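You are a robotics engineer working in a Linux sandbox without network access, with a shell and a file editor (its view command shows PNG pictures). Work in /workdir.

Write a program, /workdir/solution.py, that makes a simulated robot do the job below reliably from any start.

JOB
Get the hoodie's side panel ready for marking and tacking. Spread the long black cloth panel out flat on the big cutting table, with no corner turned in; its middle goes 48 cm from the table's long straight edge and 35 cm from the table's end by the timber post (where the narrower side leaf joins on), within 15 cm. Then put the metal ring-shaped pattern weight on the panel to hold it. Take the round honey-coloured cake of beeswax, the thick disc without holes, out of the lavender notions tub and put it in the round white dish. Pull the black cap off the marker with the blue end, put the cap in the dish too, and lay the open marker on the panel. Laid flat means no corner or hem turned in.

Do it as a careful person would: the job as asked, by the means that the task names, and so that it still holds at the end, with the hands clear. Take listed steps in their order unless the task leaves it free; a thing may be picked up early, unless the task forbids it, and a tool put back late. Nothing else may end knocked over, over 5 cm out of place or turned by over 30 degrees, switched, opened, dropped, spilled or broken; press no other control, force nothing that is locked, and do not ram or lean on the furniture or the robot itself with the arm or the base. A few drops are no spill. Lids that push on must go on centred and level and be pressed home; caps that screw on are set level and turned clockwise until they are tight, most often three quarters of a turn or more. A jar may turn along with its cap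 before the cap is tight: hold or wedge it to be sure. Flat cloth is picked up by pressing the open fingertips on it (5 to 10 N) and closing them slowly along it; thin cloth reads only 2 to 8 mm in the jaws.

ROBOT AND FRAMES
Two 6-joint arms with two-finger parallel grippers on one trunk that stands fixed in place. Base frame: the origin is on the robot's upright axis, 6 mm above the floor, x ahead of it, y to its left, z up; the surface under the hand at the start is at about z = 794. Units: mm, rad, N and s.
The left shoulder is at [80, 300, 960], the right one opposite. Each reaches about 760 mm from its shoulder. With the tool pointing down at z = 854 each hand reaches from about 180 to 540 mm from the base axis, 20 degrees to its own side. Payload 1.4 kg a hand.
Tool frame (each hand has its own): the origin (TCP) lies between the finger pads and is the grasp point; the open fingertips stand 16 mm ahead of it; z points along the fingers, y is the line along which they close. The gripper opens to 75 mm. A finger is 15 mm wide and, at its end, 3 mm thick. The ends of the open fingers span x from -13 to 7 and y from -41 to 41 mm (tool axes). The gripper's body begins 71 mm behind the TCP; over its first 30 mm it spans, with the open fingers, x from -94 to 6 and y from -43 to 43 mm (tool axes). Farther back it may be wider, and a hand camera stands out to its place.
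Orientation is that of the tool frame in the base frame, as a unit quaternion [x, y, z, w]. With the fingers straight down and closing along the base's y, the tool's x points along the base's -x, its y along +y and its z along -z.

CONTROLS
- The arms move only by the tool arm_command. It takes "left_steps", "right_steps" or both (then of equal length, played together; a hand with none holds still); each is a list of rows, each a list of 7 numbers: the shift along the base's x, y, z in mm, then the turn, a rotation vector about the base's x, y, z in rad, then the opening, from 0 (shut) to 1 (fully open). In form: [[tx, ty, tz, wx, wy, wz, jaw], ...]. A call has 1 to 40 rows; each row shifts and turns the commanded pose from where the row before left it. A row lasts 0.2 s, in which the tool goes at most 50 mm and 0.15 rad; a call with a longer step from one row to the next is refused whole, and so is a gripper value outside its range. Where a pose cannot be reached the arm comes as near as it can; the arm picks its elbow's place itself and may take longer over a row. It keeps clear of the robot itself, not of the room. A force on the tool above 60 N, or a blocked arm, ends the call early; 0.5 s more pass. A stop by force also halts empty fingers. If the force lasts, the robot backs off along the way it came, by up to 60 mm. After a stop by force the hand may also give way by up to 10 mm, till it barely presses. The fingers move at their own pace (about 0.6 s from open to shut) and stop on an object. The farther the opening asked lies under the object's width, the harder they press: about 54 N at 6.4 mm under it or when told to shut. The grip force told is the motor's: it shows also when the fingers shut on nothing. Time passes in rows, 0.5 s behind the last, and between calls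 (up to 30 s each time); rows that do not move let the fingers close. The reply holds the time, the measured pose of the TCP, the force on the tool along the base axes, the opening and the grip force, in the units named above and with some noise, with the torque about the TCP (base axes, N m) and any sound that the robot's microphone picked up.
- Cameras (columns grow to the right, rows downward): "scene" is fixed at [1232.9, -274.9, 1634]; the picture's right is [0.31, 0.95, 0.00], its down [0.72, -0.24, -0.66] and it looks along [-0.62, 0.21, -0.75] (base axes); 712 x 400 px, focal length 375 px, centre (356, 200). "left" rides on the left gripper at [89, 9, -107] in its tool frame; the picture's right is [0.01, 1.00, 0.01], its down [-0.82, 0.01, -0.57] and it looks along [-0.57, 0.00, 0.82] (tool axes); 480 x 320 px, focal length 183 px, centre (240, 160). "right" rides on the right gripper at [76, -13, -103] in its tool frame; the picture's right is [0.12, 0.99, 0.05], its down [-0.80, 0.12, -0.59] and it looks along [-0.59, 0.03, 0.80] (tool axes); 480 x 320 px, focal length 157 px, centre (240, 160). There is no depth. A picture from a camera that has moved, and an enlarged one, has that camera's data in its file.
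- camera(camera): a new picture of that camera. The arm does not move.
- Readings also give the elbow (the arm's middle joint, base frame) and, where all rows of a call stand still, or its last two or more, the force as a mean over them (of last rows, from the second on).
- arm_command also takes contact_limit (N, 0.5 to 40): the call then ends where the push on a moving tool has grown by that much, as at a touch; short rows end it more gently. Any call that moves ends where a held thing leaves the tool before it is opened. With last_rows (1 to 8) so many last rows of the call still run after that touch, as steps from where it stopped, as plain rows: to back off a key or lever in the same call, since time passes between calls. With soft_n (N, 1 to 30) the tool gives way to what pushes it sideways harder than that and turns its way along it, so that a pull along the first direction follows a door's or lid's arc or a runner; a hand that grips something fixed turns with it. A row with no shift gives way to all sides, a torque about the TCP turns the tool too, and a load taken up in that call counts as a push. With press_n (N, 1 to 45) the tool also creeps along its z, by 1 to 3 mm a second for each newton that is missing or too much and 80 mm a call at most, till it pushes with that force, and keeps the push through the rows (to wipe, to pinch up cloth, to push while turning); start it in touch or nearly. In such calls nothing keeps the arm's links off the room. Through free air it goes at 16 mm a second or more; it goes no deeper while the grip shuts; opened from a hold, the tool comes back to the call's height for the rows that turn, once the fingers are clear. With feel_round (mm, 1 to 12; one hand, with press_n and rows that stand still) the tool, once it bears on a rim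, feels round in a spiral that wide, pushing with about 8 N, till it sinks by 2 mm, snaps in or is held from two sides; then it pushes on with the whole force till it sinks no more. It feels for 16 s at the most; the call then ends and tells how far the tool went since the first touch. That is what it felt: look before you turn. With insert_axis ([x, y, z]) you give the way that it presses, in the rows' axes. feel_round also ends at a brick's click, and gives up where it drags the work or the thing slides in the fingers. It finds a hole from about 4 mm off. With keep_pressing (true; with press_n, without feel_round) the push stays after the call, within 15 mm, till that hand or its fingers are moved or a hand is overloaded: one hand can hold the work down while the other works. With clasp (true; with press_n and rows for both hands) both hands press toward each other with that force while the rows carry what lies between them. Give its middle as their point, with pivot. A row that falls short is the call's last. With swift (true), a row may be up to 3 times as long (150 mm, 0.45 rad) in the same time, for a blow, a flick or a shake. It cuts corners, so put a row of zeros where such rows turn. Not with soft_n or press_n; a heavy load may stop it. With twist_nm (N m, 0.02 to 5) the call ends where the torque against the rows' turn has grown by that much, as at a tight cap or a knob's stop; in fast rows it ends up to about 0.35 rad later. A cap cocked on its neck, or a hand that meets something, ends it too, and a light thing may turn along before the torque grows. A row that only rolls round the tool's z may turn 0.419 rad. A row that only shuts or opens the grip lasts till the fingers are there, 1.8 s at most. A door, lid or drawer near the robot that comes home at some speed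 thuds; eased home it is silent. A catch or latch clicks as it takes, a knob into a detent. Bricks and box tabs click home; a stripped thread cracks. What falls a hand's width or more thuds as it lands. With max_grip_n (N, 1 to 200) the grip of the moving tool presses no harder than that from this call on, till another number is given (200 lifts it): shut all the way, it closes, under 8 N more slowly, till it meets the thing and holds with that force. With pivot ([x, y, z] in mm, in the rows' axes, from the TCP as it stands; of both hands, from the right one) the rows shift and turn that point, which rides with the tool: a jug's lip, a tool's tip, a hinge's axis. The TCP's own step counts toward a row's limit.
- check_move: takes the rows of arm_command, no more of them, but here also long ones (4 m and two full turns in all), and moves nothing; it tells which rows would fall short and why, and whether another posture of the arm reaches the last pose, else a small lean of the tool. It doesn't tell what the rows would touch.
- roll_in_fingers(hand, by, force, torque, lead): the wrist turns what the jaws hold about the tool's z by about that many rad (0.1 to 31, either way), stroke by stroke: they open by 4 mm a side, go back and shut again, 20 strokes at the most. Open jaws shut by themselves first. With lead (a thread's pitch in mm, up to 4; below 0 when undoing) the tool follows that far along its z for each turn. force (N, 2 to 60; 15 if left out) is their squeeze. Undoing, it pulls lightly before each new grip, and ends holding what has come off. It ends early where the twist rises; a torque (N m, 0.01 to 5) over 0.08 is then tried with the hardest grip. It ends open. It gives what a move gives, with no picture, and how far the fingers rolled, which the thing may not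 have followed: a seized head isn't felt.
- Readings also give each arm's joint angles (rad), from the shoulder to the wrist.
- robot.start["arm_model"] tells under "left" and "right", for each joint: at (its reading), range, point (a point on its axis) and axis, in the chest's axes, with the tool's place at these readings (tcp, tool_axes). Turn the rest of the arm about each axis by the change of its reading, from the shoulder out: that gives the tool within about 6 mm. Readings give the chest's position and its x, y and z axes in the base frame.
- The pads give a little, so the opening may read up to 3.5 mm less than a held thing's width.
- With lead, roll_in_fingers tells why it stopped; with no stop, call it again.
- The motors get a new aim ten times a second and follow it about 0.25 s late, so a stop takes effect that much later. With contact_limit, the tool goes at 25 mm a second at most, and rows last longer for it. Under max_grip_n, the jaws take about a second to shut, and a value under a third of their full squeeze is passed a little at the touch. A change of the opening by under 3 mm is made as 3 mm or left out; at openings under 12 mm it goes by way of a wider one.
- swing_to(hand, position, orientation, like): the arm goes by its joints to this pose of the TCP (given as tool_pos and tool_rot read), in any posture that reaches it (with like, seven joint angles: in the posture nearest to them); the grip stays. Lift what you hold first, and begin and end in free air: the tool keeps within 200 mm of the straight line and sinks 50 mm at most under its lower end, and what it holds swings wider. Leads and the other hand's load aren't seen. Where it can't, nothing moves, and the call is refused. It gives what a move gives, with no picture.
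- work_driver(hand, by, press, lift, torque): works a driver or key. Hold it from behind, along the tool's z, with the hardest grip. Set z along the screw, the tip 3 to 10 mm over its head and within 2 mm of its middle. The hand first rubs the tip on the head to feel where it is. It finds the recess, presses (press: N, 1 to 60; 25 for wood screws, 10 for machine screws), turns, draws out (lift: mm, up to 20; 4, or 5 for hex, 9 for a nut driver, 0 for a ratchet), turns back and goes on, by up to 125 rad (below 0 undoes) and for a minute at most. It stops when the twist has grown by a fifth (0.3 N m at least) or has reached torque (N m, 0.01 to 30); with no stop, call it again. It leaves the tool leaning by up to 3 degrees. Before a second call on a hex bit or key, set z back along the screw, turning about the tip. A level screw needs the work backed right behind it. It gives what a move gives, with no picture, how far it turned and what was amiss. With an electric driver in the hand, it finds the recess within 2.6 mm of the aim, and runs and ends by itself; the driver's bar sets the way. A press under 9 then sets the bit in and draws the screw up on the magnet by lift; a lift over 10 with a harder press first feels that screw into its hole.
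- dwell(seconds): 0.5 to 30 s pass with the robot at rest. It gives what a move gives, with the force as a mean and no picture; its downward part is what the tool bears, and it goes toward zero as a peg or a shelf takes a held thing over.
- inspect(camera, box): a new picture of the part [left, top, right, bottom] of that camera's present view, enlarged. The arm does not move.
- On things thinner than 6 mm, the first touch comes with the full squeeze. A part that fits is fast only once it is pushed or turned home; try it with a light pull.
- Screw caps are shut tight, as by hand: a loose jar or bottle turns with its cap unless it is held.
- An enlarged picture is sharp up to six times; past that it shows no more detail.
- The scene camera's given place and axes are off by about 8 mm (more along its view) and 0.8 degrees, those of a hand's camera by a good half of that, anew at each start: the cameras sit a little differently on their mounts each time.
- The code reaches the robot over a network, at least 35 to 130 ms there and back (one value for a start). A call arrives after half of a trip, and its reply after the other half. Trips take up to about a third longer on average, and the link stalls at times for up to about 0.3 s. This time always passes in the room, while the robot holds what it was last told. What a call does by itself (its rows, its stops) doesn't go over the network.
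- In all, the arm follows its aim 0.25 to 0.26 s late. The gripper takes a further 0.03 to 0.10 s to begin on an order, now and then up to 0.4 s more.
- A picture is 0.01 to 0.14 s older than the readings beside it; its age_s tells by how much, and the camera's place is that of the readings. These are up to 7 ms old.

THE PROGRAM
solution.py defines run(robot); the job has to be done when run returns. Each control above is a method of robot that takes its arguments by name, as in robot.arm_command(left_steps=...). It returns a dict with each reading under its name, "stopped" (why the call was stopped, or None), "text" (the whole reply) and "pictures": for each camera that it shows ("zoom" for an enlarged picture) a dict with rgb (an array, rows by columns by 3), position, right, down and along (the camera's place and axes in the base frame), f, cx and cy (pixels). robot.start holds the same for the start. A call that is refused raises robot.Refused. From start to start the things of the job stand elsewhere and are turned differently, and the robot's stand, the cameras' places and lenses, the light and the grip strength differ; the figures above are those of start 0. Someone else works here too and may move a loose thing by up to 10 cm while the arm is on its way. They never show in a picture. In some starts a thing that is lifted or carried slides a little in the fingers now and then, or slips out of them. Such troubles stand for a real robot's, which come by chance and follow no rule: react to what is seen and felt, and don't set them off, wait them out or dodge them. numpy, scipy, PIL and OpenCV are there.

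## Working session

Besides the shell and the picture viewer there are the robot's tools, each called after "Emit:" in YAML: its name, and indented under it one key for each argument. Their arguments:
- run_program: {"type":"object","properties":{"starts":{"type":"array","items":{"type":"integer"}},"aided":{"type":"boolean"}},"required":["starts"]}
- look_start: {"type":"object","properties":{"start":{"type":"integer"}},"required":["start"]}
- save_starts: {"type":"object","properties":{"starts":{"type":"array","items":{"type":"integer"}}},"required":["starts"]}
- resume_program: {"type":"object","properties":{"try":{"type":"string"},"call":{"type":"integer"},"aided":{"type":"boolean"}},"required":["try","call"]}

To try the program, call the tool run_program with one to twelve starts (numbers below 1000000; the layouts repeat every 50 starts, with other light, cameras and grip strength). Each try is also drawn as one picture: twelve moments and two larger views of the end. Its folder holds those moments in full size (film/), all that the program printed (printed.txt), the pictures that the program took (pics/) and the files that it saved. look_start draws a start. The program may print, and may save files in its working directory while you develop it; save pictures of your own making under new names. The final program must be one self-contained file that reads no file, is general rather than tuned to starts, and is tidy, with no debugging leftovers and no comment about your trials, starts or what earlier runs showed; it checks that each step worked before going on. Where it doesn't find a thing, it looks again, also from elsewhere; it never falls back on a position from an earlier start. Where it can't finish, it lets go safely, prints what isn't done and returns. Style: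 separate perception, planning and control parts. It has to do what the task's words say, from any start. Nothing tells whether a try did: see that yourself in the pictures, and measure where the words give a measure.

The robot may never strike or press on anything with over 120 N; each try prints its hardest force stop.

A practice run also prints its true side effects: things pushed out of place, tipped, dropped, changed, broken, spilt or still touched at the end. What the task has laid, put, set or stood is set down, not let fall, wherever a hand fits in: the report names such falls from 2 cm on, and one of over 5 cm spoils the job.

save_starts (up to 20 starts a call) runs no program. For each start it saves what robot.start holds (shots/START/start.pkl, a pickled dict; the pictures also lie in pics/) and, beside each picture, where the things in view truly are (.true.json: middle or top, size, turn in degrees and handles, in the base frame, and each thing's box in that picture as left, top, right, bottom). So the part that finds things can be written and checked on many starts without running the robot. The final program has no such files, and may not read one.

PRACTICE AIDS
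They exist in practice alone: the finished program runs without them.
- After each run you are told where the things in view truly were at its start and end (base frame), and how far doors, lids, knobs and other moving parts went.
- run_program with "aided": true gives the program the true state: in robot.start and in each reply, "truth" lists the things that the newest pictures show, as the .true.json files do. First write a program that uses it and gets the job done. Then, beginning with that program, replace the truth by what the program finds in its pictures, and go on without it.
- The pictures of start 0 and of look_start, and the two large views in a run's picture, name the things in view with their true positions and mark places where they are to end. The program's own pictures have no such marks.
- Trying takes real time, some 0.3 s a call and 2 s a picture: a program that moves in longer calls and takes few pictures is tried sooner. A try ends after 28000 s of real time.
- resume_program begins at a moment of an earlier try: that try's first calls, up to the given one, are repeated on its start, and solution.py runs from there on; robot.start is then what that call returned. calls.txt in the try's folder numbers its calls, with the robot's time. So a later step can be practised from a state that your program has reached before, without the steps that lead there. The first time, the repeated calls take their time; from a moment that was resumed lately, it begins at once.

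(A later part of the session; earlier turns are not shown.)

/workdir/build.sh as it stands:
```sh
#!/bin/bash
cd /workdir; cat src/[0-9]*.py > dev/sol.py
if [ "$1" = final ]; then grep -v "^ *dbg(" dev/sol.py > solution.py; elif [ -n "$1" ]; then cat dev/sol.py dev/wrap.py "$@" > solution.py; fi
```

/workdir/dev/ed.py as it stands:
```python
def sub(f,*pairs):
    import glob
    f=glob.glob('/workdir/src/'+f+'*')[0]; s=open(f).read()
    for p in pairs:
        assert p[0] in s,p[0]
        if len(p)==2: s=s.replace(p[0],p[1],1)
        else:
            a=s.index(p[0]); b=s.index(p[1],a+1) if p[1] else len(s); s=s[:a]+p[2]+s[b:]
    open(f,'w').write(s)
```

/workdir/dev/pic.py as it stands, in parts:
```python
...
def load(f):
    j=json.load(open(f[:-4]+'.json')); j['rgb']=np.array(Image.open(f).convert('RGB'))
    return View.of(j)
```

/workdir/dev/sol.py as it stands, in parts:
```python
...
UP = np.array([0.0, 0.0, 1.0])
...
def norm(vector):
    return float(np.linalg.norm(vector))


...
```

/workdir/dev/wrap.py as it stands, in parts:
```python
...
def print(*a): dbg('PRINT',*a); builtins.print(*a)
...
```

View /workdir/view/lastz.png

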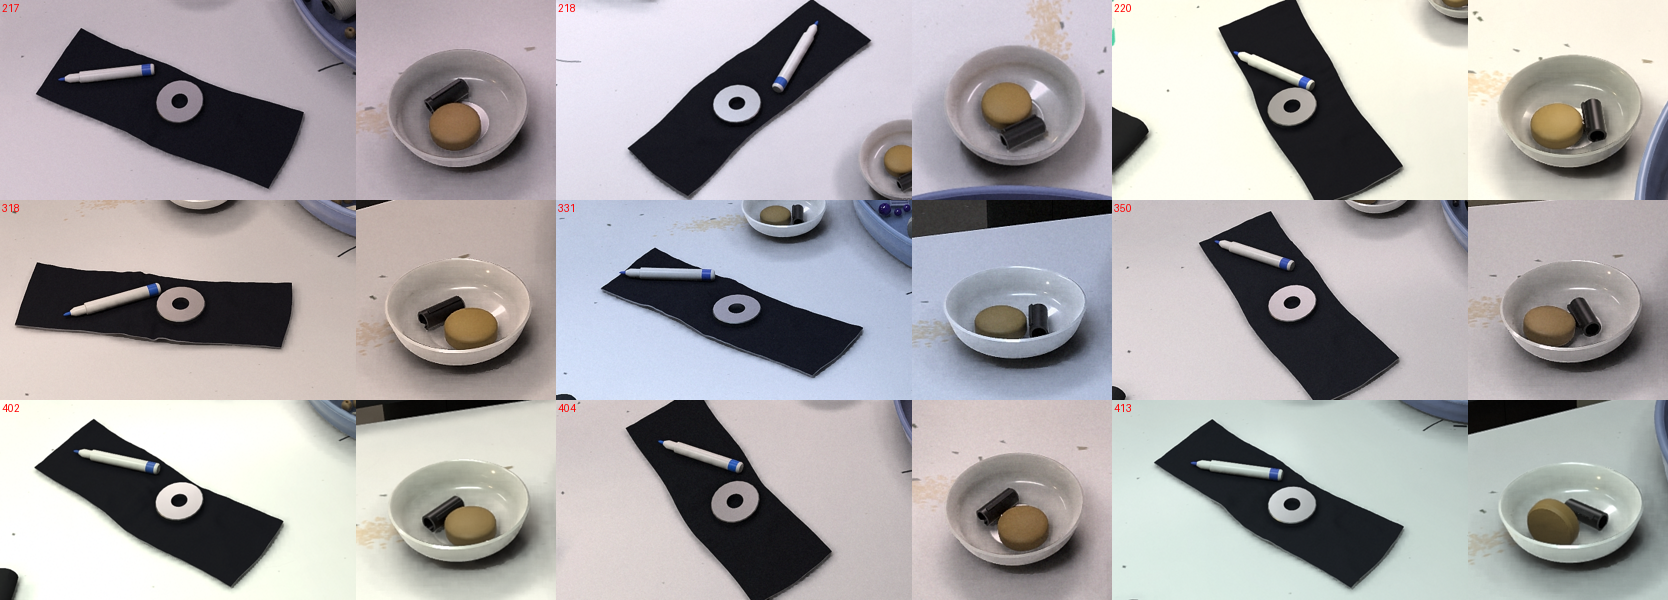

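```bash
cd /workdir; grep -n "^def plan_cap_spot" -A32 src/40_plan.py; grep -n "^def plan_wax_spot" -A10 src/40_plan.py; sed -n '/    def settle/,/    def grip/p' src/50_control.py; cat > dev/capdrop.py <<'E'
import pickle,glob,sys,numpy as np
for d in sorted(sum((glob.glob('/workdir/runs/'+p) for p in sys.argv[1:]),[])):
    try: L=pickle.load(open(d+'/log.pkl','rb'))
    except Exception: continue
    T={}; seq=[]
    for i,(tag,r) in enumerate(L):
        for x in r.get('truth') or []:
            if 'centre' in x: T[x['name']]=(np.array(x['centre']),x.get('tilt'),i)
        seq.append((tag,dict(T),r))
    for i,(tag,t,r) in enumerate(seq):
        if tag.startswith('open_to<set_down<put_in_dish<move_cap'):
            j=i
            while 'travel' not in seq[j][0]: j-=1
            d0=seq[j][1]['sorting dish'][0]; b=seq[i-1][1]; a=seq[min(i+3,len(seq)-1)][1]
            tilt=max(seq[k][1]['sorting dish'][1] for k in range(j,i))
            cap=b.get('marker cap'); fresh=cap and cap[2]>=i-2
            hand='left' if seq[i-1][2]['left_tool_pos'][2]<870 else 'right'
            print(d.split('/')[-1].replace('_start','/'),'tilt',tilt,'ease' if 'ease' in seq[i-1][0] else '    ','cap',(cap[0]-d0).astype(int) if fresh else '?','drop',int(cap[0][2]-a['marker cap'][0][2]) if fresh else '?','tcp',(np.array(seq[i-1][2][hand+'_tool_pos'])-d0).round().astype(int),'dishmove',round(np.linalg.norm((a['sorting dish'][0]-d0)[:2])))
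E
python3 dev/capdrop.py '033*' '034*' '035*' '045*'
```

```text
257:def plan_cap_spot(chain, dish, wax, cap, obstacles):
258-    """The pose that lays the cap into the dish beside the wax; `cap` is its axis in the hand."""
259-    hand, options = hand_points(30), []
260-    outward, table_z = yaw_of(dish - chain.foot), dish[2] - DISH_HEIGHT
261-    for side, yaw, tilt, roll in itertools.product(
262-            COMPASS[::3], np.arange(-30, 76, 15) * DEG, np.arange(20, 46, 5) * DEG,
263-            degrees(0, -15, -30)):
264-        spot, rot = dish + 29 * side - 14 * UP, attitude(outward + yaw, tilt, roll)
265-        axis = rot @ unit(cap[-1] - cap[0])
266-        score = (min(norm(flat(spot - wax)), 38) - 8 * abs(axis @ side) - 25 * abs(axis[2])
267-                 - 8 * abs(roll))
268-        options.append((score, Pose.putting(cap.mean(axis=0), spot, rot)))
269-    return next((pose for pose in ranked(options)
270-                 if chain.reaches(pose.shifted(20 * heading(outward)), pose.shifted(35 * UP))
271-                 and clearance(pose.carry(hand), obstacles) > 15
272-                 and pose.carry(CAMERA_PARTS[0])[:, 2].min() > table_z + 18), None)
273-
274-
275-def plan_marker_spot(chain, panel, obstacles):
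276-    """The pose that lays the open marker wholly on the panel, clear of what lies there."""
277-    cloth, hand, options = Obstacle(panel.outline), hand_points(30), []
278-    stretch = BAND_TO_END + BAND_TO_GRIP - np.linspace(0, MARKER_LENGTH, 9)
279-    grip = marker_in_hand()[0]
280-    for along, across, yaw in itertools.product(range(-130, 100, 10), range(-40, 41, 10),
281-                                                panel.yaw + np.arange(-70, 71, 10) * DEG):
282-        spot = panel.middle + turn(panel.yaw * UP) @ [along, across, MARKER_RADIUS]
283-        points = spot + np.outer(stretch, heading(yaw))
284-        margin, gap = -cloth.aside(points).max(), room_beside(points, obstacles) - MARKER_RADIUS
285-        if margin > -10 and gap > 5:
286-            score = min(margin, 25) + min(gap, 18) - 0.2 * norm(points.mean(axis=0) - panel.middle)
287-            options += [(score - 25 * abs(roll) - 70 * more, (spot, yaw, MARKER_TILT + more, roll))
288-                        for roll in np.arange(-30, 31, 10) * DEG for more in degrees(0, 4, 8)]
289-    poses = (Pose.putting(grip, spot, attitude(*angles)) for spot, *angles in ranked(options))
250:def plan_wax_spot(chain, spot, tilt, obstacles):
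251-    outward = yaw_of(spot - chain.foot)
252-    poses = ((4 * abs(yaw) + 60 * more, standing(spot, attitude(outward + yaw, tilt + more)))
253-             for yaw in np.arange(-60, 61, 10) * DEG for more in degrees(0, 4, 8))
254-    return plan_pose(chain, poses, WAX_OPENING, obstacles)
255-
256-
257-def plan_cap_spot(chain, dish, wax, cap, obstacles):
258-    """The pose that lays the cap into the dish beside the wax; `cap` is its axis in the hand."""
259-    hand, options = hand_points(30), []
260-    outward, table_z = yaw_of(dish - chain.foot), dish[2] - DISH_HEIGHT
    def settle(self, pose, tolerance=2.0):
        for _ in range(4):
            need(norm(self.pose.pos - self.aim.pos) < 35, f"the {self.name} hand is held back")
            self.move(pose)
            if norm(self.pose.pos - pose.pos) < tolerance:
                return

    def touch_down(self, pose, early, late):
        """Lowers the hand onto a pose, feeling from `early` above it to `late` below it.

        The hand has touched when it stays behind its sinking aim; tells whether it has.
        """
        self.move(pose.shifted((early + 12) * UP))
        self.move(pose.shifted(early * UP), 6.0)
        return self.sink(pose, late)

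    def sink(self, pose, late):
        free_lag, borne = self.pose.pos[2] - self.aim.pos[2], 0.0
        while self.pose.pos[2] > pose.pos[2] - late:
            before = self.pose.pos
            self.line(Pose(self.aim.pos + 0.7 * flat(pose.pos - before) - 5 * UP,
                           turn(0.5 * turn_of(pose.rot @ self.pose.rot.T)) @ self.aim.rot), 6.0)
            lag = self.pose.pos[2] - self.aim.pos[2]
            if before[2] - self.pose.pos[2] > 3:
                free_lag = lag
            borne = lag - free_lag
            if borne > 8 and lag > 12 or self.reading("wrist_force")[2] > 10:
                return True
        return False

    def ease(self):
        """Lets up on what the hand stands on."""
        self.line(self.aim.shifted(6 * UP))

    def lift_off(self, height):
        """Takes the load off the fingertips where they are, then rises."""
        here = self.pose
        self.play(self.aim.line_to(here, 10.0) + here.line_to(here.shifted(8 * UP), 8.0))
        self.move(self.chain.within_reach(here.shifted(height * UP)) or here)

    def push(self, poses, force, pace=8.0):
        """Goes through the poses while pushing on what the hand touches with this force."""
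        aims = [self.aim]
        for pose in poses:
            aim = self.chain.pushing(pose, force)
            if aim is None:
                raise Trouble(f"the {self.name} hand cannot push there")
            aims += aims[-1].line_to(aim, pace)
        self.play(aims[1:])

    def shove(self, shift):
        """Takes along what the fingertips press on, until they have gone this far."""
        way, end = unit(shift), self.pose.pos + shift
        for most in (norm(shift), *[12] * 7):
            to_go = (end - self.pose.pos) @ way
            if to_go > 1.5:
                self.line(self.aim.shifted(min(to_go, most) * way), 2.0)

    def open_to(self, opening):
        self.jaw, self.load = min(opening, MAX_OPENING), None
        self.play([self.aim])

    def grip(self, load):
033/12 tilt 10 ease cap [-22 -19  19] drop 21 tcp [-28 -36  25] dishmove 3
033/183 tilt 0 ease cap [  4 -34  26] drop 24 tcp [  2 -33  23] dishmove 9
033/184 tilt 0 ease cap [-12  19  26] drop 28 tcp [-20   5  32] dishmove 0
033/185 tilt 11 ease cap [-10  28  15] drop 19 tcp [-14  27   8] dishmove 17
033/186 tilt 0 ease cap [-7 22 23] drop 25 tcp [-14  17  21] dishmove 2
033/187 tilt 10 ease cap [-20  17  14] drop 17 tcp [-28   8  10] dishmove 13
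033/188 tilt 0 ease cap [-20  22  15] drop 17 tcp [-24  23   9] dishmove 11
033/189 tilt 6 ease cap [-25 -23  17] drop 10 tcp [-30 -28  17] dishmove 6
033/212 tilt 5 ease cap [-22 -21  23] drop 25 tcp [-25 -39  25] dishmove 14
033/233 tilt 0 ease cap [-20  18  15] drop 18 tcp [-24  15  12] dishmove 2
033/30 tilt 31 ease cap [-17 -28  17] drop 8 tcp [-26 -14  13] dishmove 9
033/33 tilt 17 ease cap [-10  27  13] drop 17 tcp [-14  26   8] dishmove 7
034/13 tilt 11 ease cap [-17  21  17] drop 20 tcp [-19  17   9] dishmove 5
034/14 tilt 12 ease cap [-11  24  18] drop 21 tcp [-15  23   6] dishmove 9
034/15 tilt 0 ease cap [-6 23 19] drop 22 tcp [-14  22  12] dishmove 12
034/16 tilt 0 ease cap [-7 20 12] drop 14 tcp [-18  17  11] dishmove 1
034/17 tilt 0 ease cap [-11  25  22] drop 24 tcp [-16  14  24] dishmove 4
034/18 tilt 0 ease cap [-20 -21  16] drop 18 tcp [-28 -38  28] dishmove 5
034/183 tilt 11 ease cap [  0 -31  16] drop 19 tcp [ -2 -30  12] dishmove 12
034/19 tilt 0 ease cap [-25  -9  21] drop 23 tcp [-30 -28  25] dishmove 5
034/20 tilt 0 ease cap [-16 -25  16] drop 18 tcp [-19 -10   4] dishmove 5
034/21 tilt 5 ease cap [-5 32 14] drop 16 tcp [-14  30  10] dishmove 12
034/22 tilt 0 ease cap [ 1 21 11] drop 13 tcp [-8 26  5] dishmove 6
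034/30 tilt 8 ease cap [-15 -29  10] drop 12 tcp [-24 -17   8] dishmove 14
035/23 tilt 14 ease cap [-23  18   9] drop 12 tcp [-28  16   6] dishmove 8
035/24 tilt 18 ease cap [-24  16  15] drop 18 tcp [-29  12   7] dishmove 2
035/25 tilt 9 ease cap [-12  28  13] drop 15 tcp [-15  22  14] dishmove 10
035/26 tilt 0 ease cap [-2 23 16] drop 18 tcp [-6 10 20] dishmove 8
035/27 tilt 18 ease cap [-30 -18  17] drop 20 tcp [-31  -9   9] dishmove 1
035/28 tilt 0 ease cap [-20 -25  16] drop 18 tcp [-27 -34  19] dishmove 2
035/29 tilt 0 ease cap [-9 26 17] drop 19 tcp [-13  26  10] dishmove 2
035/31 tilt 0 ease cap [-4 26 12] drop 15 tcp [-14  30   7] dishmove 10
035/32 tilt 0 ease cap [-19 -21  15] drop 17 tcp [-20 -17   9] dishmove 6
035/34 tilt 0 ease cap [ 4 21 23] drop 25 tcp [-9  8 33] dishmove 3
035/35 tilt 14 ease cap [-11  27  12] drop 16 tcp [-16  25   7] dishmove 6
035/36 tilt 11 ease cap [-18 -26  14] drop 16 tcp [-22 -24  15] dishmove 11
045/217 tilt 1 ease cap [-28   1  18] drop 18 tcp [-36  -4  18] dishmove 3
045/218 tilt 0 ease cap [-3 18 32] drop 34 tcp [ 0  0 35] dishmove 4
045/220 tilt 15 ease cap [-4 30 12] drop 14 tcp [-13  33   4] dishmove 5
045/318 tilt 2 ease cap [-25 -13  16] drop 18 tcp [-34 -33  29] dishmove 7
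045/331 tilt 0 ease cap [11 27 18] drop 21 tcp [-2 32  7] dishmove 5
045/350 tilt 0      cap [-12  20  14] drop 17 tcp [-16   8  13] dishmove 7
045/402 tilt 0 ease cap [-22 -21  21] drop 23 tcp [-28 -21  15] dishmove 7
045/404 tilt 0 ease cap [-19 -22  17] drop 19 tcp [-25 -31  21] dishmove 4
045/413 tilt 13 ease cap [-9 25 10] drop 13 tcp [-17  18   9] dishmove 13
```

```bash
cd /workdir; grep -n "^def hand_points" -A10 src/*.py; grep -n "^TIP_CORNER\|^CAP_TILT" src/*.py; python3 - <<'E'
import sys; sys.path.insert(0,'dev')
from ed import sub
sub('40',('''    """The pose that lays the cap into the dish beside the wax; `cap` is its axis in the hand."""''',
'''    """The pose that lays the cap into the dish beside the wax; `cap` is its axis in the hand.

    The fingertips stop just short of the sloping wall, for the light dish rocks at a touch there.
    """'''),
('dish + 29 * side - 14 * UP','dish + 25 * side - 7 * UP'))
E
./build.sh dev/none.py
```

```text
src/10_base.py:180:def hand_points(opening):
src/10_base.py-181-    return np.unique(edge_points(hand_parts(opening) + CAMERA_PARTS).round(1), axis=0)
src/10_base.py-182-
src/10_base.py-183-
src/10_base.py-184-OPEN_HAND = hand_points(MAX_OPENING)
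src/10_base.py-185-BASE_PLATE = np.array([150.0, np.inf, 850.0])     # its upper front edge; the arms stand on it
src/10_base.py-186-
src/10_base.py-187-
src/10_base.py-188-class Chain:
src/10_base.py-189-    """Kinematics of one arm: a yaw joint, three pitch joints, a side joint and a roll joint."""
src/10_base.py-190-
src/40_plan.py:7:TIP_CORNER = np.array([6.0, 0.0, FINGERTIP])      # where tilted fingers touch a flat top
```

Emit:
run_program:
  starts: [30,24,27,33,413,220,185,23,35,12]
  aided: true

```text
start 30: the program ran to its end; ended at 315 s after 231 calls; force stops 0; side effects: none; picture: runs/046_start30/film.png
truly, at the start (base frame, mm): black side panel middle [507.0, -452.0, 797.0], its own corners [[341.0, -385.0, 797.0], [335.0, -497.0, 797.0], [672.0, -512.0, 797.0], [678.0, -401.0, 797.0]], 100% lying open; left end of the cutting table top [759.0, -217.0, 795.0], turned -91.0 degrees; pattern weight middle [321.0, -233.0, 799.0], turned -63.0 degrees; cake of beeswax middle [495.0, 20.0, 807.0], turned 101.0 degrees; sorting dish top [483.0, -125.0, 802.0], turned -98.0 degrees; fabric marker middle [348.0, -325.0, 803.0], turned -93.0 degrees; spool of thread middle [398.0, 203.0, 824.0], turned -95.0 degrees; thread cone middle [415.0, 148.0, 844.0], turned -95.0 degrees; spool of thread middle [465.0, 244.0, 824.0], turned -95.0 degrees; spool of thread middle [448.0, 207.0, 824.0], turned -95.0 degrees; marker cap middle [293.0, -321.0, 803.0], turned -93.0 degrees; spare button middle [356.0, 132.0, 801.0], turned -95.0 degrees; thread cone middle [512.0, 210.0, 844.0], turned -95.0 degrees; sorting dish middle [483.0, -125.0, 813.0], turned -98.0 degrees; spool of thread middle [524.0, 256.0, 824.0], turned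 -95.0 degrees; thimble middle [389.0, 103.0, 810.0], turned -95.0 degrees
truly, at the end (base frame, mm): black side panel middle [685.0, -257.0, 797.0], its own corners [[509.0, -286.0, 797.0], [560.0, -385.0, 797.0], [856.0, -223.0, 797.0], [803.0, -124.0, 797.0]], 100% lying open; left end of the cutting table top [759.0, -217.0, 795.0], turned -91.0 degrees; pattern weight middle [667.0, -270.0, 802.0], turned -62.0 degrees; cake of beeswax middle [490.0, -125.0, 810.0], turned 144.0 degrees; sorting dish top [486.0, -118.0, 802.0], turned -104.0 degrees; fabric marker middle [582.0, -311.0, 806.0], turned -21.0 degrees; spool of thread middle [399.0, 203.0, 824.0], turned -95.0 degrees; spool of thread middle [465.0, 244.0, 824.0], turned -95.0 degrees; spool of thread middle [448.0, 207.0, 824.0], turned -95.0 degrees; thread cone middle [415.0, 148.0, 844.0], turned -95.0 degrees; thread cone middle [512.0, 210.0, 844.0], turned -95.0 degrees; spare button middle [357.0, 132.0, 801.0], turned -95.0 degrees; thimble middle [389.0, 103.0, 810.0], turned -95.0 degrees
truly, parts that move: top left chest drawer slides from 0 (shut) to 323 (open) mm: 0 at the start, 0 to 0 on the way, 0 at the end

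start 24: the program ran to its end; ended at 312 s after 225 calls; force stops 0; side effects: none; picture: runs/046_start24/film.png
truly, at the start (base frame, mm): black side panel middle [553.0, -351.0, 805.0], its own corners [[379.0, -307.0, 805.0], [388.0, -419.0, 805.0], [724.0, -389.0, 805.0], [715.0, -277.0, 805.0]], 100% lying open; left end of the cutting table top [770.0, -84.0, 803.0], turned -83.0 degrees; pattern weight middle [494.0, -192.0, 807.0], turned -96.0 degrees; cake of beeswax middle [485.0, 116.0, 815.0], turned -78.0 degrees; sorting dish top [484.0, -23.0, 810.0], turned -102.0 degrees; fabric marker middle [390.0, -233.0, 811.0], turned -84.0 degrees; spool of thread middle [368.0, 288.0, 832.0], turned -89.0 degrees; thread cone middle [391.0, 235.0, 852.0], turned -89.0 degrees; marker cap middle [336.0, -238.0, 811.0], turned -84.0 degrees; spare button middle [334.0, 212.0, 809.0], turned -89.0 degrees; spool of thread middle [417.0, 296.0, 832.0], turned -89.0 degrees; spool of thread middle [430.0, 335.0, 832.0], turned -89.0 degrees; thimble middle [370.0, 187.0, 817.0], turned -89.0 degrees; spare button middle [340.0, 179.0, 808.0], turned -59.0 degrees; thread cone middle [480.0, 306.0, 852.0], turned -89.0 degrees; card of bias binding middle [457.0, 233.0, 812.0], turned -81.0 degrees
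truly, at the end (base frame, mm): black side panel middle [650.0, -124.0, 805.0], its own corners [[525.0, -253.0, 805.0], [626.0, -301.0, 805.0], [768.0, 4.0, 805.0], [668.0, 53.0, 805.0]], 100% lying open; left end of the cutting table top [770.0, -84.0, 803.0], turned -83.0 degrees; pattern weight middle [663.0, -117.0, 810.0], turned -102.0 degrees; cake of beeswax middle [498.0, -28.0, 818.0], turned -66.0 degrees; sorting dish top [489.0, -20.0, 810.0], turned -102.0 degrees; fabric marker middle [627.0, -199.0, 813.0], turned 9.0 degrees; spool of thread middle [368.0, 287.0, 832.0], turned -89.0 degrees; spool of thread middle [430.0, 335.0, 832.0], turned -89.0 degrees; spool of thread middle [417.0, 296.0, 832.0], turned -89.0 degrees; spool of thread middle [488.0, 353.0, 832.0], turned -89.0 degrees; thread cone middle [391.0, 235.0, 852.0], turned -89.0 degrees; thread cone middle [480.0, 306.0, 852.0], turned -89.0 degrees; spare button middle [335.0, 212.0, 809.0], turned -89.0 degrees; thimble middle [370.0, 186.0, 817.0], turned -89.0 degrees; card of bias binding middle [457.0, 233.0, 812.0], turned -81.0 degrees; reel of ribbon middle [545.0, 334.0, 814.0], turned -89.0 degrees

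start 27: the program ran to its end; ended at 301 s after 213 calls; force stops 0; side effects: none; picture: runs/046_start27/film.png
truly, at the start (base frame, mm): black side panel middle [446.0, -521.0, 794.0], its own corners [[283.0, -446.0, 794.0], [271.0, -557.0, 794.0], [607.0, -589.0, 794.0], [619.0, -478.0, 794.0]], 100% lying open; left end of the cutting table top [708.0, -298.0, 793.0], turned -94.0 degrees; pattern weight middle [314.0, -310.0, 796.0], turned -150.0 degrees; cake of beeswax middle [464.0, -37.0, 804.0], turned -77.0 degrees; sorting dish top [424.0, -197.0, 799.0], turned -112.0 degrees; fabric marker middle [311.0, -381.0, 800.0], turned -96.0 degrees; marker cap middle [257.0, -375.0, 800.0], turned -96.0 degrees; spool of thread middle [375.0, 151.0, 821.0], turned -98.0 degrees; spool of thread middle [444.0, 188.0, 821.0], turned -98.0 degrees; sorting dish middle [424.0, -197.0, 811.0], turned -112.0 degrees; spool of thread middle [425.0, 152.0, 821.0], turned -98.0 degrees; thread cone middle [390.0, 95.0, 841.0], turned -98.0 degrees; thread cone middle [489.0, 152.0, 841.0], turned -98.0 degrees; spool of thread middle [503.0, 197.0, 821.0], turned -98.0 degrees; spare button middle [330.0, 82.0, 798.0], turned -98.0 degrees; thimble middle [361.0, 51.0, 807.0], turned -98.0 degrees
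truly, at the end (base frame, mm): black side panel middle [647.0, -315.0, 794.0], its own corners [[471.0, -339.0, 794.0], [521.0, -439.0, 794.0], [819.0, -288.0, 794.0], [770.0, -187.0, 794.0]], 100% lying open; left end of the cutting table top [708.0, -298.0, 793.0], turned -94.0 degrees; pattern weight middle [654.0, -310.0, 799.0], turned -86.0 degrees; cake of beeswax middle [436.0, -207.0, 807.0], turned -84.0 degrees; sorting dish top [431.0, -200.0, 799.0], turned -111.0 degrees; fabric marker middle [545.0, -366.0, 803.0], turned -34.0 degrees; spool of thread middle [444.0, 188.0, 821.0], turned -98.0 degrees; spool of thread middle [376.0, 150.0, 821.0], turned -98.0 degrees; spool of thread middle [425.0, 151.0, 821.0], turned -98.0 degrees; spool of thread middle [504.0, 197.0, 821.0], turned -98.0 degrees; thread cone middle [489.0, 151.0, 841.0], turned -98.0 degrees; thread cone middle [390.0, 95.0, 841.0], turned -98.0 degrees

start 33: the program ran to its end; ended at 290 s after 210 calls; force stops 0; side effects: none; picture: runs/046_start33/film.png
truly, at the start (base frame, mm): black side panel middle [484.0, -440.0, 796.0], its own corners [[317.0, -374.0, 796.0], [312.0, -486.0, 796.0], [648.0, -498.0, 796.0], [654.0, -387.0, 796.0]], 100% lying open; left end of the cutting table top [732.0, -202.0, 795.0], turned -91.0 degrees; pattern weight middle [327.0, -147.0, 799.0], turned -121.0 degrees; cake of beeswax middle [484.0, 52.0, 807.0], turned 26.0 degrees; sorting dish top [435.0, -106.0, 802.0], turned -76.0 degrees; fabric marker middle [332.0, -305.0, 802.0], turned -99.0 degrees; spool of thread middle [400.0, 262.0, 824.0], turned -82.0 degrees; spool of thread middle [345.0, 206.0, 824.0], turned -82.0 degrees; spool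 of thread middle [393.0, 221.0, 824.0], turned -82.0 degrees; thread cone middle [454.0, 239.0, 844.0], turned -82.0 degrees; thread cone middle [375.0, 157.0, 844.0], turned -82.0 degrees; spool of thread middle [455.0, 287.0, 824.0], turned -82.0 degrees; marker cap middle [278.0, -295.0, 802.0], turned -99.0 degrees; sorting dish middle [435.0, -106.0, 813.0], turned -76.0 degrees; spare button middle [322.0, 127.0, 800.0], turned -82.0 degrees; card of bias binding middle [441.0, 164.0, 804.0], turned -74.0 degrees
truly, at the end (base frame, mm): black side panel middle [640.0, -203.0, 796.0], its own corners [[476.0, -274.0, 796.0], [551.0, -357.0, 796.0], [798.0, -128.0, 796.0], [722.0, -46.0, 796.0]], 100% lying open; left end of the cutting table top [732.0, -202.0, 795.0], turned -91.0 degrees; pattern weight middle [669.0, -170.0, 801.0], turned -141.0 degrees; cake of beeswax middle [472.0, -115.0, 813.0], turned 21.0 degrees; sorting dish top [454.0, -104.0, 802.0], turned -74.0 degrees; fabric marker middle [592.0, -239.0, 805.0], turned -20.0 degrees; spool of thread middle [402.0, 264.0, 824.0], turned -81.0 degrees; spool of thread middle [457.0, 290.0, 824.0], turned -81.0 degrees; spool of thread middle [348.0, 208.0, 824.0], turned -81.0 degrees; spool of thread middle [395.0, 223.0, 824.0], turned -81.0 degrees; thread cone middle [456.0, 242.0, 844.0], turned -81.0 degrees; thread cone middle [378.0, 159.0, 844.0], turned -81.0 degrees; reel of ribbon middle [516.0, 279.0, 806.0], turned -81.0 degrees; spare button middle [325.0, 129.0, 800.0], turned -81.0 degrees; card of bias binding middle [444.0, 166.0, 804.0], turned -73.0 degrees; thimble middle [364.0, 108.0, 809.0], turned -81.0 degrees
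truly, parts that move: top left chest drawer slides from 0 (shut) to 323 (open) mm: 0 at the start, 0 to 0 on the way, 0 at the end

start 413: the program ran to its end; ended at 295 s after 215 calls; force stops 0; side effects: none; picture: runs/046_start413/film.png
truly, at the start (base frame, mm): black side panel middle [447.0, -431.0, 795.0], its own corners [[280.0, -366.0, 795.0], [275.0, -478.0, 795.0], [612.0, -490.0, 795.0], [617.0, -378.0, 795.0]], 100% lying open; left end of the cutting table top [695.0, -193.0, 793.0], turned -91.0 degrees; pattern weight middle [280.0, -150.0, 797.0], turned 78.0 degrees; cake of beeswax middle [430.0, 62.0, 805.0], turned -72.0 degrees; sorting dish top [400.0, -96.0, 800.0], turned -102.0 degrees; fabric marker middle [301.0, -297.0, 801.0], turned -90.0 degrees; spool of thread middle [324.0, 240.0, 822.0], turned -93.0 degrees; thread cone middle [344.0, 186.0, 842.0], turned -93.0 degrees; spool of thread middle [388.0, 284.0, 822.0], turned -93.0 degrees; spool of thread middle [373.0, 246.0, 822.0], turned -93.0 degrees; thread cone middle [437.0, 252.0, 842.0], turned -93.0 degrees; spool of thread middle [447.0, 298.0, 822.0], turned -93.0 degrees; spare button middle [286.0, 167.0, 799.0], turned -93.0 degrees; sorting dish middle [400.0, -96.0, 812.0], turned -102.0 degrees; thimble middle [319.0, 139.0, 808.0], turned -93.0 degrees; card of bias binding middle [409.0, 180.0, 803.0], turned -85.0 degrees
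truly, at the end (base frame, mm): black side panel middle [634.0, -228.0, 795.0], its own corners [[460.0, -252.0, 795.0], [509.0, -352.0, 795.0], [805.0, -199.0, 795.0], [755.0, -99.0, 795.0]], 100% lying open; left end of the cutting table top [695.0, -193.0, 793.0], turned -91.0 degrees; pattern weight middle [638.0, -220.0, 800.0], turned 77.0 degrees; cake of beeswax middle [415.0, -93.0, 808.0], turned -28.0 degrees; sorting dish top [404.0, -88.0, 800.0], turned -101.0 degrees; fabric marker middle [563.0, -263.0, 804.0], turned -97.0 degrees; spool of thread middle [389.0, 285.0, 822.0], turned -93.0 degrees; spool of thread middle [325.0, 241.0, 822.0], turned -93.0 degrees; spool of thread middle [375.0, 247.0, 822.0], turned -93.0 degrees; spool of thread middle [448.0, 299.0, 822.0], turned -93.0 degrees; thread cone middle [438.0, 253.0, 842.0], turned -93.0 degrees; thread cone middle [345.0, 187.0, 842.0], turned -93.0 degrees; reel of ribbon middle [504.0, 277.0, 804.0], turned -93.0 degrees; card of bias binding middle [411.0, 181.0, 803.0], turned -85.0 degrees; thimble middle [321.0, 140.0, 808.0], turned -93.0 degrees; notions tub middle [449.0, 170.0, 819.0], turned -93.0 degrees
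truly, parts that move: top left chest drawer slides from 0 (shut) to 323 (open) mm: 0 at the start, 0 to 0 on the way, 0 at the end

start 220: the program ran to its end; ended at 318 s after 226 calls; force stops 0; side effects: none; picture: runs/046_start220/film.png
truly, at the start (base frame, mm): black side panel middle [457.0, -395.0, 808.0], its own corners [[298.0, -313.0, 808.0], [281.0, -424.0, 808.0], [615.0, -470.0, 808.0], [632.0, -360.0, 808.0]], 100% lying open; left end of the cutting table top [729.0, -184.0, 806.0], turned -96.0 degrees; pattern weight middle [440.0, -233.0, 810.0], turned 163.0 degrees; cake of beeswax middle [494.0, 88.0, 818.0], turned 49.0 degrees; sorting dish top [458.0, -53.0, 813.0], turned -106.0 degrees; fabric marker middle [308.0, -254.0, 814.0], turned -105.0 degrees; spool of thread middle [415.0, 279.0, 835.0], turned -101.0 degrees; thread cone middle [427.0, 223.0, 855.0], turned -101.0 degrees; spool of thread middle [465.0, 278.0, 835.0], turned -101.0 degrees; spool of thread middle [485.0, 314.0, 835.0], turned -101.0 degrees; spare button middle [366.0, 212.0, 812.0], turned -101.0 degrees; thimble middle [396.0, 180.0, 820.0], turned -101.0 degrees; thread cone middle [528.0, 275.0, 855.0], turned -101.0 degrees; spare button middle [365.0, 179.0, 811.0], turned -71.0 degrees; card of bias binding middle [491.0, 207.0, 815.0], turned -93.0 degrees; spool of thread middle [545.0, 319.0, 835.0], turned -101.0 degrees
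truly, at the end (base frame, mm): black side panel middle [659.0, -232.0, 808.0], its own corners [[488.0, -287.0, 808.0], [555.0, -377.0, 808.0], [823.0, -173.0, 808.0], [757.0, -83.0, 808.0]], 100% lying open; left end of the cutting table top [729.0, -184.0, 806.0], turned -96.0 degrees; pattern weight middle [698.0, -231.0, 813.0], turned 160.0 degrees; cake of beeswax middle [467.0, -50.0, 821.0], turned 113.0 degrees; sorting dish top [459.0, -59.0, 813.0], turned -104.0 degrees; fabric marker middle [629.0, -275.0, 816.0], turned -24.0 degrees; spool of thread middle [415.0, 279.0, 835.0], turned -101.0 degrees; spool of thread middle [485.0, 313.0, 835.0], turned -101.0 degrees; spool of thread middle [465.0, 277.0, 835.0], turned -101.0 degrees; thread cone middle [427.0, 222.0, 855.0], turned -101.0 degrees; spool of thread middle [545.0, 319.0, 835.0], turned -101.0 degrees; thread cone middle [528.0, 274.0, 855.0], turned -101.0 degrees; thimble middle [396.0, 179.0, 820.0], turned -101.0 degrees; card of bias binding middle [491.0, 207.0, 815.0], turned -93.0 degrees; ribbed plastic tag middle [423.0, 135.0, 812.0], turned -124.0 degrees; reel of ribbon middle [597.0, 289.0, 817.0], turned -101.0 degrees

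start 185: the program ran to its end; ended at 374 s after 267 calls; force stops 0; side effects: none; picture: runs/046_start185/film.png
truly, at the start (base frame, mm): black side panel middle [463.0, -350.0, 806.0], its own corners [[304.0, -267.0, 806.0], [287.0, -377.0, 806.0], [621.0, -425.0, 806.0], [638.0, -315.0, 806.0]], 100% lying open; left end of the cutting table top [736.0, -139.0, 804.0], turned -97.0 degrees; pattern weight middle [391.0, -135.0, 808.0], turned 163.0 degrees; cake of beeswax middle [492.0, 141.0, 816.0], turned 143.0 degrees; sorting dish top [471.0, -19.0, 811.0], turned -100.0 degrees; fabric marker middle [335.0, -197.0, 812.0], turned -100.0 degrees; thread cone middle [436.0, 282.0, 853.0], turned -106.0 degrees; spool of thread middle [429.0, 339.0, 833.0], turned -106.0 degrees; spare button middle [375.0, 276.0, 810.0], turned -106.0 degrees; thimble middle [402.0, 242.0, 819.0], turned -106.0 degrees; spare button middle [371.0, 243.0, 810.0], turned -76.0 degrees; spool of thread middle [479.0, 333.0, 833.0], turned -106.0 degrees; card of bias binding middle [499.0, 261.0, 814.0], turned -98.0 degrees; spool of thread middle [502.0, 367.0, 833.0], turned -106.0 degrees; ribbed plastic tag middle [427.0, 193.0, 810.0], turned -131.0 degrees; thread cone middle [542.0, 325.0, 853.0], turned -106.0 degrees
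truly, at the end (base frame, mm): black side panel middle [672.0, -177.0, 806.0], its own corners [[493.0, -187.0, 806.0], [535.0, -291.0, 806.0], [846.0, -160.0, 806.0], [803.0, -56.0, 806.0]], 100% lying open; left end of the cutting table top [736.0, -139.0, 804.0], turned -97.0 degrees; pattern weight middle [693.0, -169.0, 811.0], turned 99.0 degrees; cake of beeswax middle [481.0, -22.0, 819.0], turned 138.0 degrees; sorting dish top [477.0, -13.0, 811.0], turned -95.0 degrees; fabric marker middle [592.0, -212.0, 815.0], turned -39.0 degrees; spool of thread middle [429.0, 339.0, 833.0], turned -106.0 degrees; spare button middle [375.0, 276.0, 810.0], turned -106.0 degrees; thread cone middle [436.0, 282.0, 853.0], turned -106.0 degrees; spool of thread middle [479.0, 334.0, 833.0], turned -106.0 degrees; spool of thread middle [502.0, 368.0, 833.0], turned -106.0 degrees; thimble middle [402.0, 242.0, 819.0], turned -106.0 degrees; thread cone middle [542.0, 325.0, 853.0], turned -106.0 degrees; spool of thread middle [562.0, 368.0, 833.0], turned -106.0 degrees; card of bias binding middle [499.0, 261.0, 814.0], turned -98.0 degrees; ribbed plastic tag middle [426.0, 194.0, 810.0], turned -130.0 degrees
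weighting the panel: the ring weight slipped out of the fingers

start 23: the program ran to its end; ended at 333 s after 228 calls; force stops 0; side effects: none; picture: runs/046_start23/film.png
truly, at the start (base frame, mm): black side panel middle [519.0, -403.0, 792.0], its own corners [[346.0, -356.0, 792.0], [352.0, -468.0, 792.0], [689.0, -444.0, 792.0], [682.0, -332.0, 792.0]], 100% lying open; left end of the cutting table top [741.0, -140.0, 791.0], turned -85.0 degrees; pattern weight middle [455.0, -229.0, 795.0], turned 94.0 degrees; cake of beeswax middle [493.0, 72.0, 803.0], turned 56.0 degrees; sorting dish top [457.0, -79.0, 798.0], turned -93.0 degrees; fabric marker middle [343.0, -298.0, 798.0], turned -91.0 degrees; spool of thread middle [364.0, 258.0, 820.0], turned -68.0 degrees; thread cone middle [422.0, 248.0, 840.0], turned -68.0 degrees; spool of thread middle [366.0, 217.0, 820.0], turned -68.0 degrees; spool of thread middle [412.0, 295.0, 820.0], turned -68.0 degrees; spool of thread middle [324.0, 191.0, 820.0], turned -68.0 degrees; thread cone middle [364.0, 150.0, 840.0], turned -68.0 degrees; marker cap middle [288.0, -296.0, 798.0], turned -91.0 degrees; reel of ribbon middle [472.0, 297.0, 802.0], turned -68.0 degrees; card of bias binding middle [426.0, 172.0, 800.0], turned -60.0 degrees; sorting dish middle [457.0, -79.0, 809.0], turned -93.0 degrees
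truly, at the end (base frame, mm): black side panel middle [671.0, -169.0, 792.0], its own corners [[519.0, -258.0, 792.0], [603.0, -332.0, 792.0], [818.0, -76.0, 792.0], [733.0, -3.0, 792.0]], 100% lying open; left end of the cutting table top [741.0, -140.0, 791.0], turned -85.0 degrees; pattern weight middle [674.0, -161.0, 797.0], turned 96.0 degrees; cake of beeswax middle [466.0, -88.0, 806.0], turned 28.0 degrees; sorting dish top [457.0, -79.0, 798.0], turned -99.0 degrees; fabric marker middle [610.0, -241.0, 801.0], turned -12.0 degrees; spool of thread middle [412.0, 295.0, 820.0], turned -68.0 degrees; spool of thread middle [365.0, 257.0, 820.0], turned -68.0 degrees; thread cone middle [422.0, 248.0, 840.0], turned -68.0 degrees; spool of thread middle [367.0, 216.0, 820.0], turned -68.0 degrees; spool of thread middle [325.0, 191.0, 820.0], turned -68.0 degrees; reel of ribbon middle [473.0, 297.0, 802.0], turned -68.0 degrees; thread cone middle [365.0, 150.0, 840.0], turned -68.0 degrees; reel of ribbon middle [539.0, 286.0, 805.0], turned -68.0 degrees; card of bias binding middle [427.0, 171.0, 800.0], turned -60.0 degrees; card of bias binding middle [504.0, 222.0, 800.0], turned 16.0 degrees

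start 35: the program ran to its end; ended at 337 s after 235 calls; force stops 0; side effects: none; picture: runs/046_start35/film.png
truly, at the start (base frame, mm): black side panel middle [463.0, -350.0, 806.0], its own corners [[304.0, -267.0, 806.0], [287.0, -377.0, 806.0], [621.0, -425.0, 806.0], [638.0, -315.0, 806.0]], 100% lying open; left end of the cutting table top [736.0, -139.0, 804.0], turned -97.0 degrees; pattern weight middle [391.0, -135.0, 808.0], turned 163.0 degrees; cake of beeswax middle [492.0, 141.0, 816.0], turned 143.0 degrees; sorting dish top [471.0, -19.0, 811.0], turned -100.0 degrees; fabric marker middle [335.0, -197.0, 812.0], turned -100.0 degrees; thread cone middle [436.0, 282.0, 853.0], turned -106.0 degrees; spool of thread middle [429.0, 339.0, 833.0], turned -106.0 degrees; spare button middle [375.0, 276.0, 810.0], turned -106.0 degrees; thimble middle [402.0, 242.0, 819.0], turned -106.0 degrees; spare button middle [371.0, 243.0, 810.0], turned -76.0 degrees; spool of thread middle [479.0, 333.0, 833.0], turned -106.0 degrees; card of bias binding middle [499.0, 261.0, 814.0], turned -98.0 degrees; ribbed plastic tag middle [427.0, 193.0, 810.0], turned -131.0 degrees; spool of thread middle [502.0, 367.0, 833.0], turned -106.0 degrees; thread cone middle [542.0, 325.0, 853.0], turned -106.0 degrees
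truly, at the end (base frame, mm): black side panel middle [650.0, -162.0, 806.0], its own corners [[473.0, -133.0, 806.0], [492.0, -243.0, 806.0], [822.0, -187.0, 806.0], [805.0, -76.0, 806.0]], 100% lying open; left end of the cutting table top [736.0, -139.0, 804.0], turned -97.0 degrees; pattern weight middle [666.0, -161.0, 811.0], turned 111.0 degrees; cake of beeswax middle [477.0, -21.0, 819.0], turned 129.0 degrees; sorting dish top [472.0, -10.0, 811.0], turned -94.0 degrees; fabric marker middle [563.0, -180.0, 815.0], turned -110.0 degrees; spool of thread middle [430.0, 341.0, 833.0], turned -106.0 degrees; thread cone middle [437.0, 284.0, 853.0], turned -106.0 degrees; spool of thread middle [479.0, 335.0, 833.0], turned -106.0 degrees; spool of thread middle [502.0, 369.0, 833.0], turned -106.0 degrees; spare button middle [372.0, 246.0, 810.0], turned -76.0 degrees; thimble middle [402.0, 244.0, 819.0], turned -106.0 degrees; thread cone middle [542.0, 327.0, 853.0], turned -106.0 degrees; spool of thread middle [563.0, 370.0, 833.0], turned -106.0 degrees; card of bias binding middle [499.0, 263.0, 814.0], turned -98.0 degrees; ribbed plastic tag middle [427.0, 195.0, 810.0], turned -131.0 degrees

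start 12: the program ran to its end; ended at 359 s after 260 calls; force stops 0; side effects: none; picture: runs/046_start12/film.png
truly, at the start (base frame, mm): black side panel middle [486.0, -465.0, 796.0], its own corners [[321.0, -396.0, 796.0], [313.0, -507.0, 796.0], [650.0, -527.0, 796.0], [658.0, -415.0, 796.0]], 100% lying open; left end of the cutting table top [740.0, -232.0, 795.0], turned -92.0 degrees; pattern weight middle [453.0, -258.0, 799.0], turned -57.0 degrees; cake of beeswax middle [466.0, 32.0, 807.0], turned 51.0 degrees; sorting dish top [455.0, -119.0, 802.0], turned -73.0 degrees; fabric marker middle [341.0, -322.0, 803.0], turned -96.0 degrees; spool of thread middle [384.0, 222.0, 824.0], turned -100.0 degrees; marker cap middle [287.0, -315.0, 802.0], turned -96.0 degrees; thread cone middle [396.0, 166.0, 844.0], turned -100.0 degrees; spool of thread middle [434.0, 221.0, 824.0], turned -100.0 degrees; spool of thread middle [453.0, 258.0, 824.0], turned -100.0 degrees; spare button middle [336.0, 155.0, 800.0], turned -100.0 degrees; thread cone middle [497.0, 219.0, 844.0], turned -100.0 degrees; thimble middle [366.0, 123.0, 809.0], turned -100.0 degrees; spare button middle [335.0, 121.0, 800.0], turned -70.0 degrees; spool of thread middle [513.0, 264.0, 824.0], turned -100.0 degrees
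truly, at the end (base frame, mm): black side panel middle [674.0, -238.0, 796.0], its own corners [[512.0, -314.0, 796.0], [589.0, -395.0, 796.0], [829.0, -158.0, 796.0], [751.0, -78.0, 796.0]], 100% lying open; left end of the cutting table top [740.0, -232.0, 795.0], turned -92.0 degrees; pattern weight middle [686.0, -221.0, 802.0], turned -142.0 degrees; cake of beeswax middle [464.0, -110.0, 810.0], turned 49.0 degrees; sorting dish top [456.0, -119.0, 802.0], turned -73.0 degrees; fabric marker middle [604.0, -299.0, 805.0], turned -11.0 degrees; spool of thread middle [384.0, 222.0, 824.0], turned -100.0 degrees; spool of thread middle [453.0, 258.0, 824.0], turned -100.0 degrees; spool of thread middle [434.0, 221.0, 824.0], turned -100.0 degrees; thread cone middle [396.0, 166.0, 844.0], turned -100.0 degrees; spool of thread middle [514.0, 264.0, 824.0], turned -100.0 degrees; thread cone middle [497.0, 219.0, 844.0], turned -100.0 degrees; card of bias binding middle [461.0, 152.0, 804.0], turned -92.0 degrees; reel of ribbon middle [566.0, 234.0, 806.0], turned -100.0 degrees
```

```bash
cd /workdir; R=$(ls runs | tail -1 | cut -c1-3); python3 dev/capdrop.py "$R*"; ./build.sh final
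```

```text
046/12 tilt 0      cap [-24 -14  20] drop 23 tcp [-30 -31  28] dishmove 1
046/185 tilt 0 ease cap [-4 22 14] drop 17 tcp [-9 21  9] dishmove 7
046/220 tilt 0      cap [-11 -21   6] drop 8 tcp [-19  -4   0] dishmove 7
046/23 tilt 2      cap [-22  17  14] drop 16 tcp [-27  15   9] dishmove 2
046/24 tilt 0      cap [-23  14  16] drop 18 tcp [-28  10   9] dishmove 4
046/27 tilt 0 ease cap [ 3 18 27] drop 30 tcp [-3 22 20] dishmove 3
046/30 tilt 1 ease cap [-22   7  15] drop 6 tcp [-32  13   9] dishmove 9
046/33 tilt 0 ease cap [-9 23 13] drop 15 tcp [-13  21  11] dishmove 3
046/35 tilt 0 ease cap [-7 24 14] drop 17 tcp [-13  23   9] dishmove 11
046/413 tilt 0      cap [-9 22 10] drop 13 tcp [-19  13  10] dishmove 6
```

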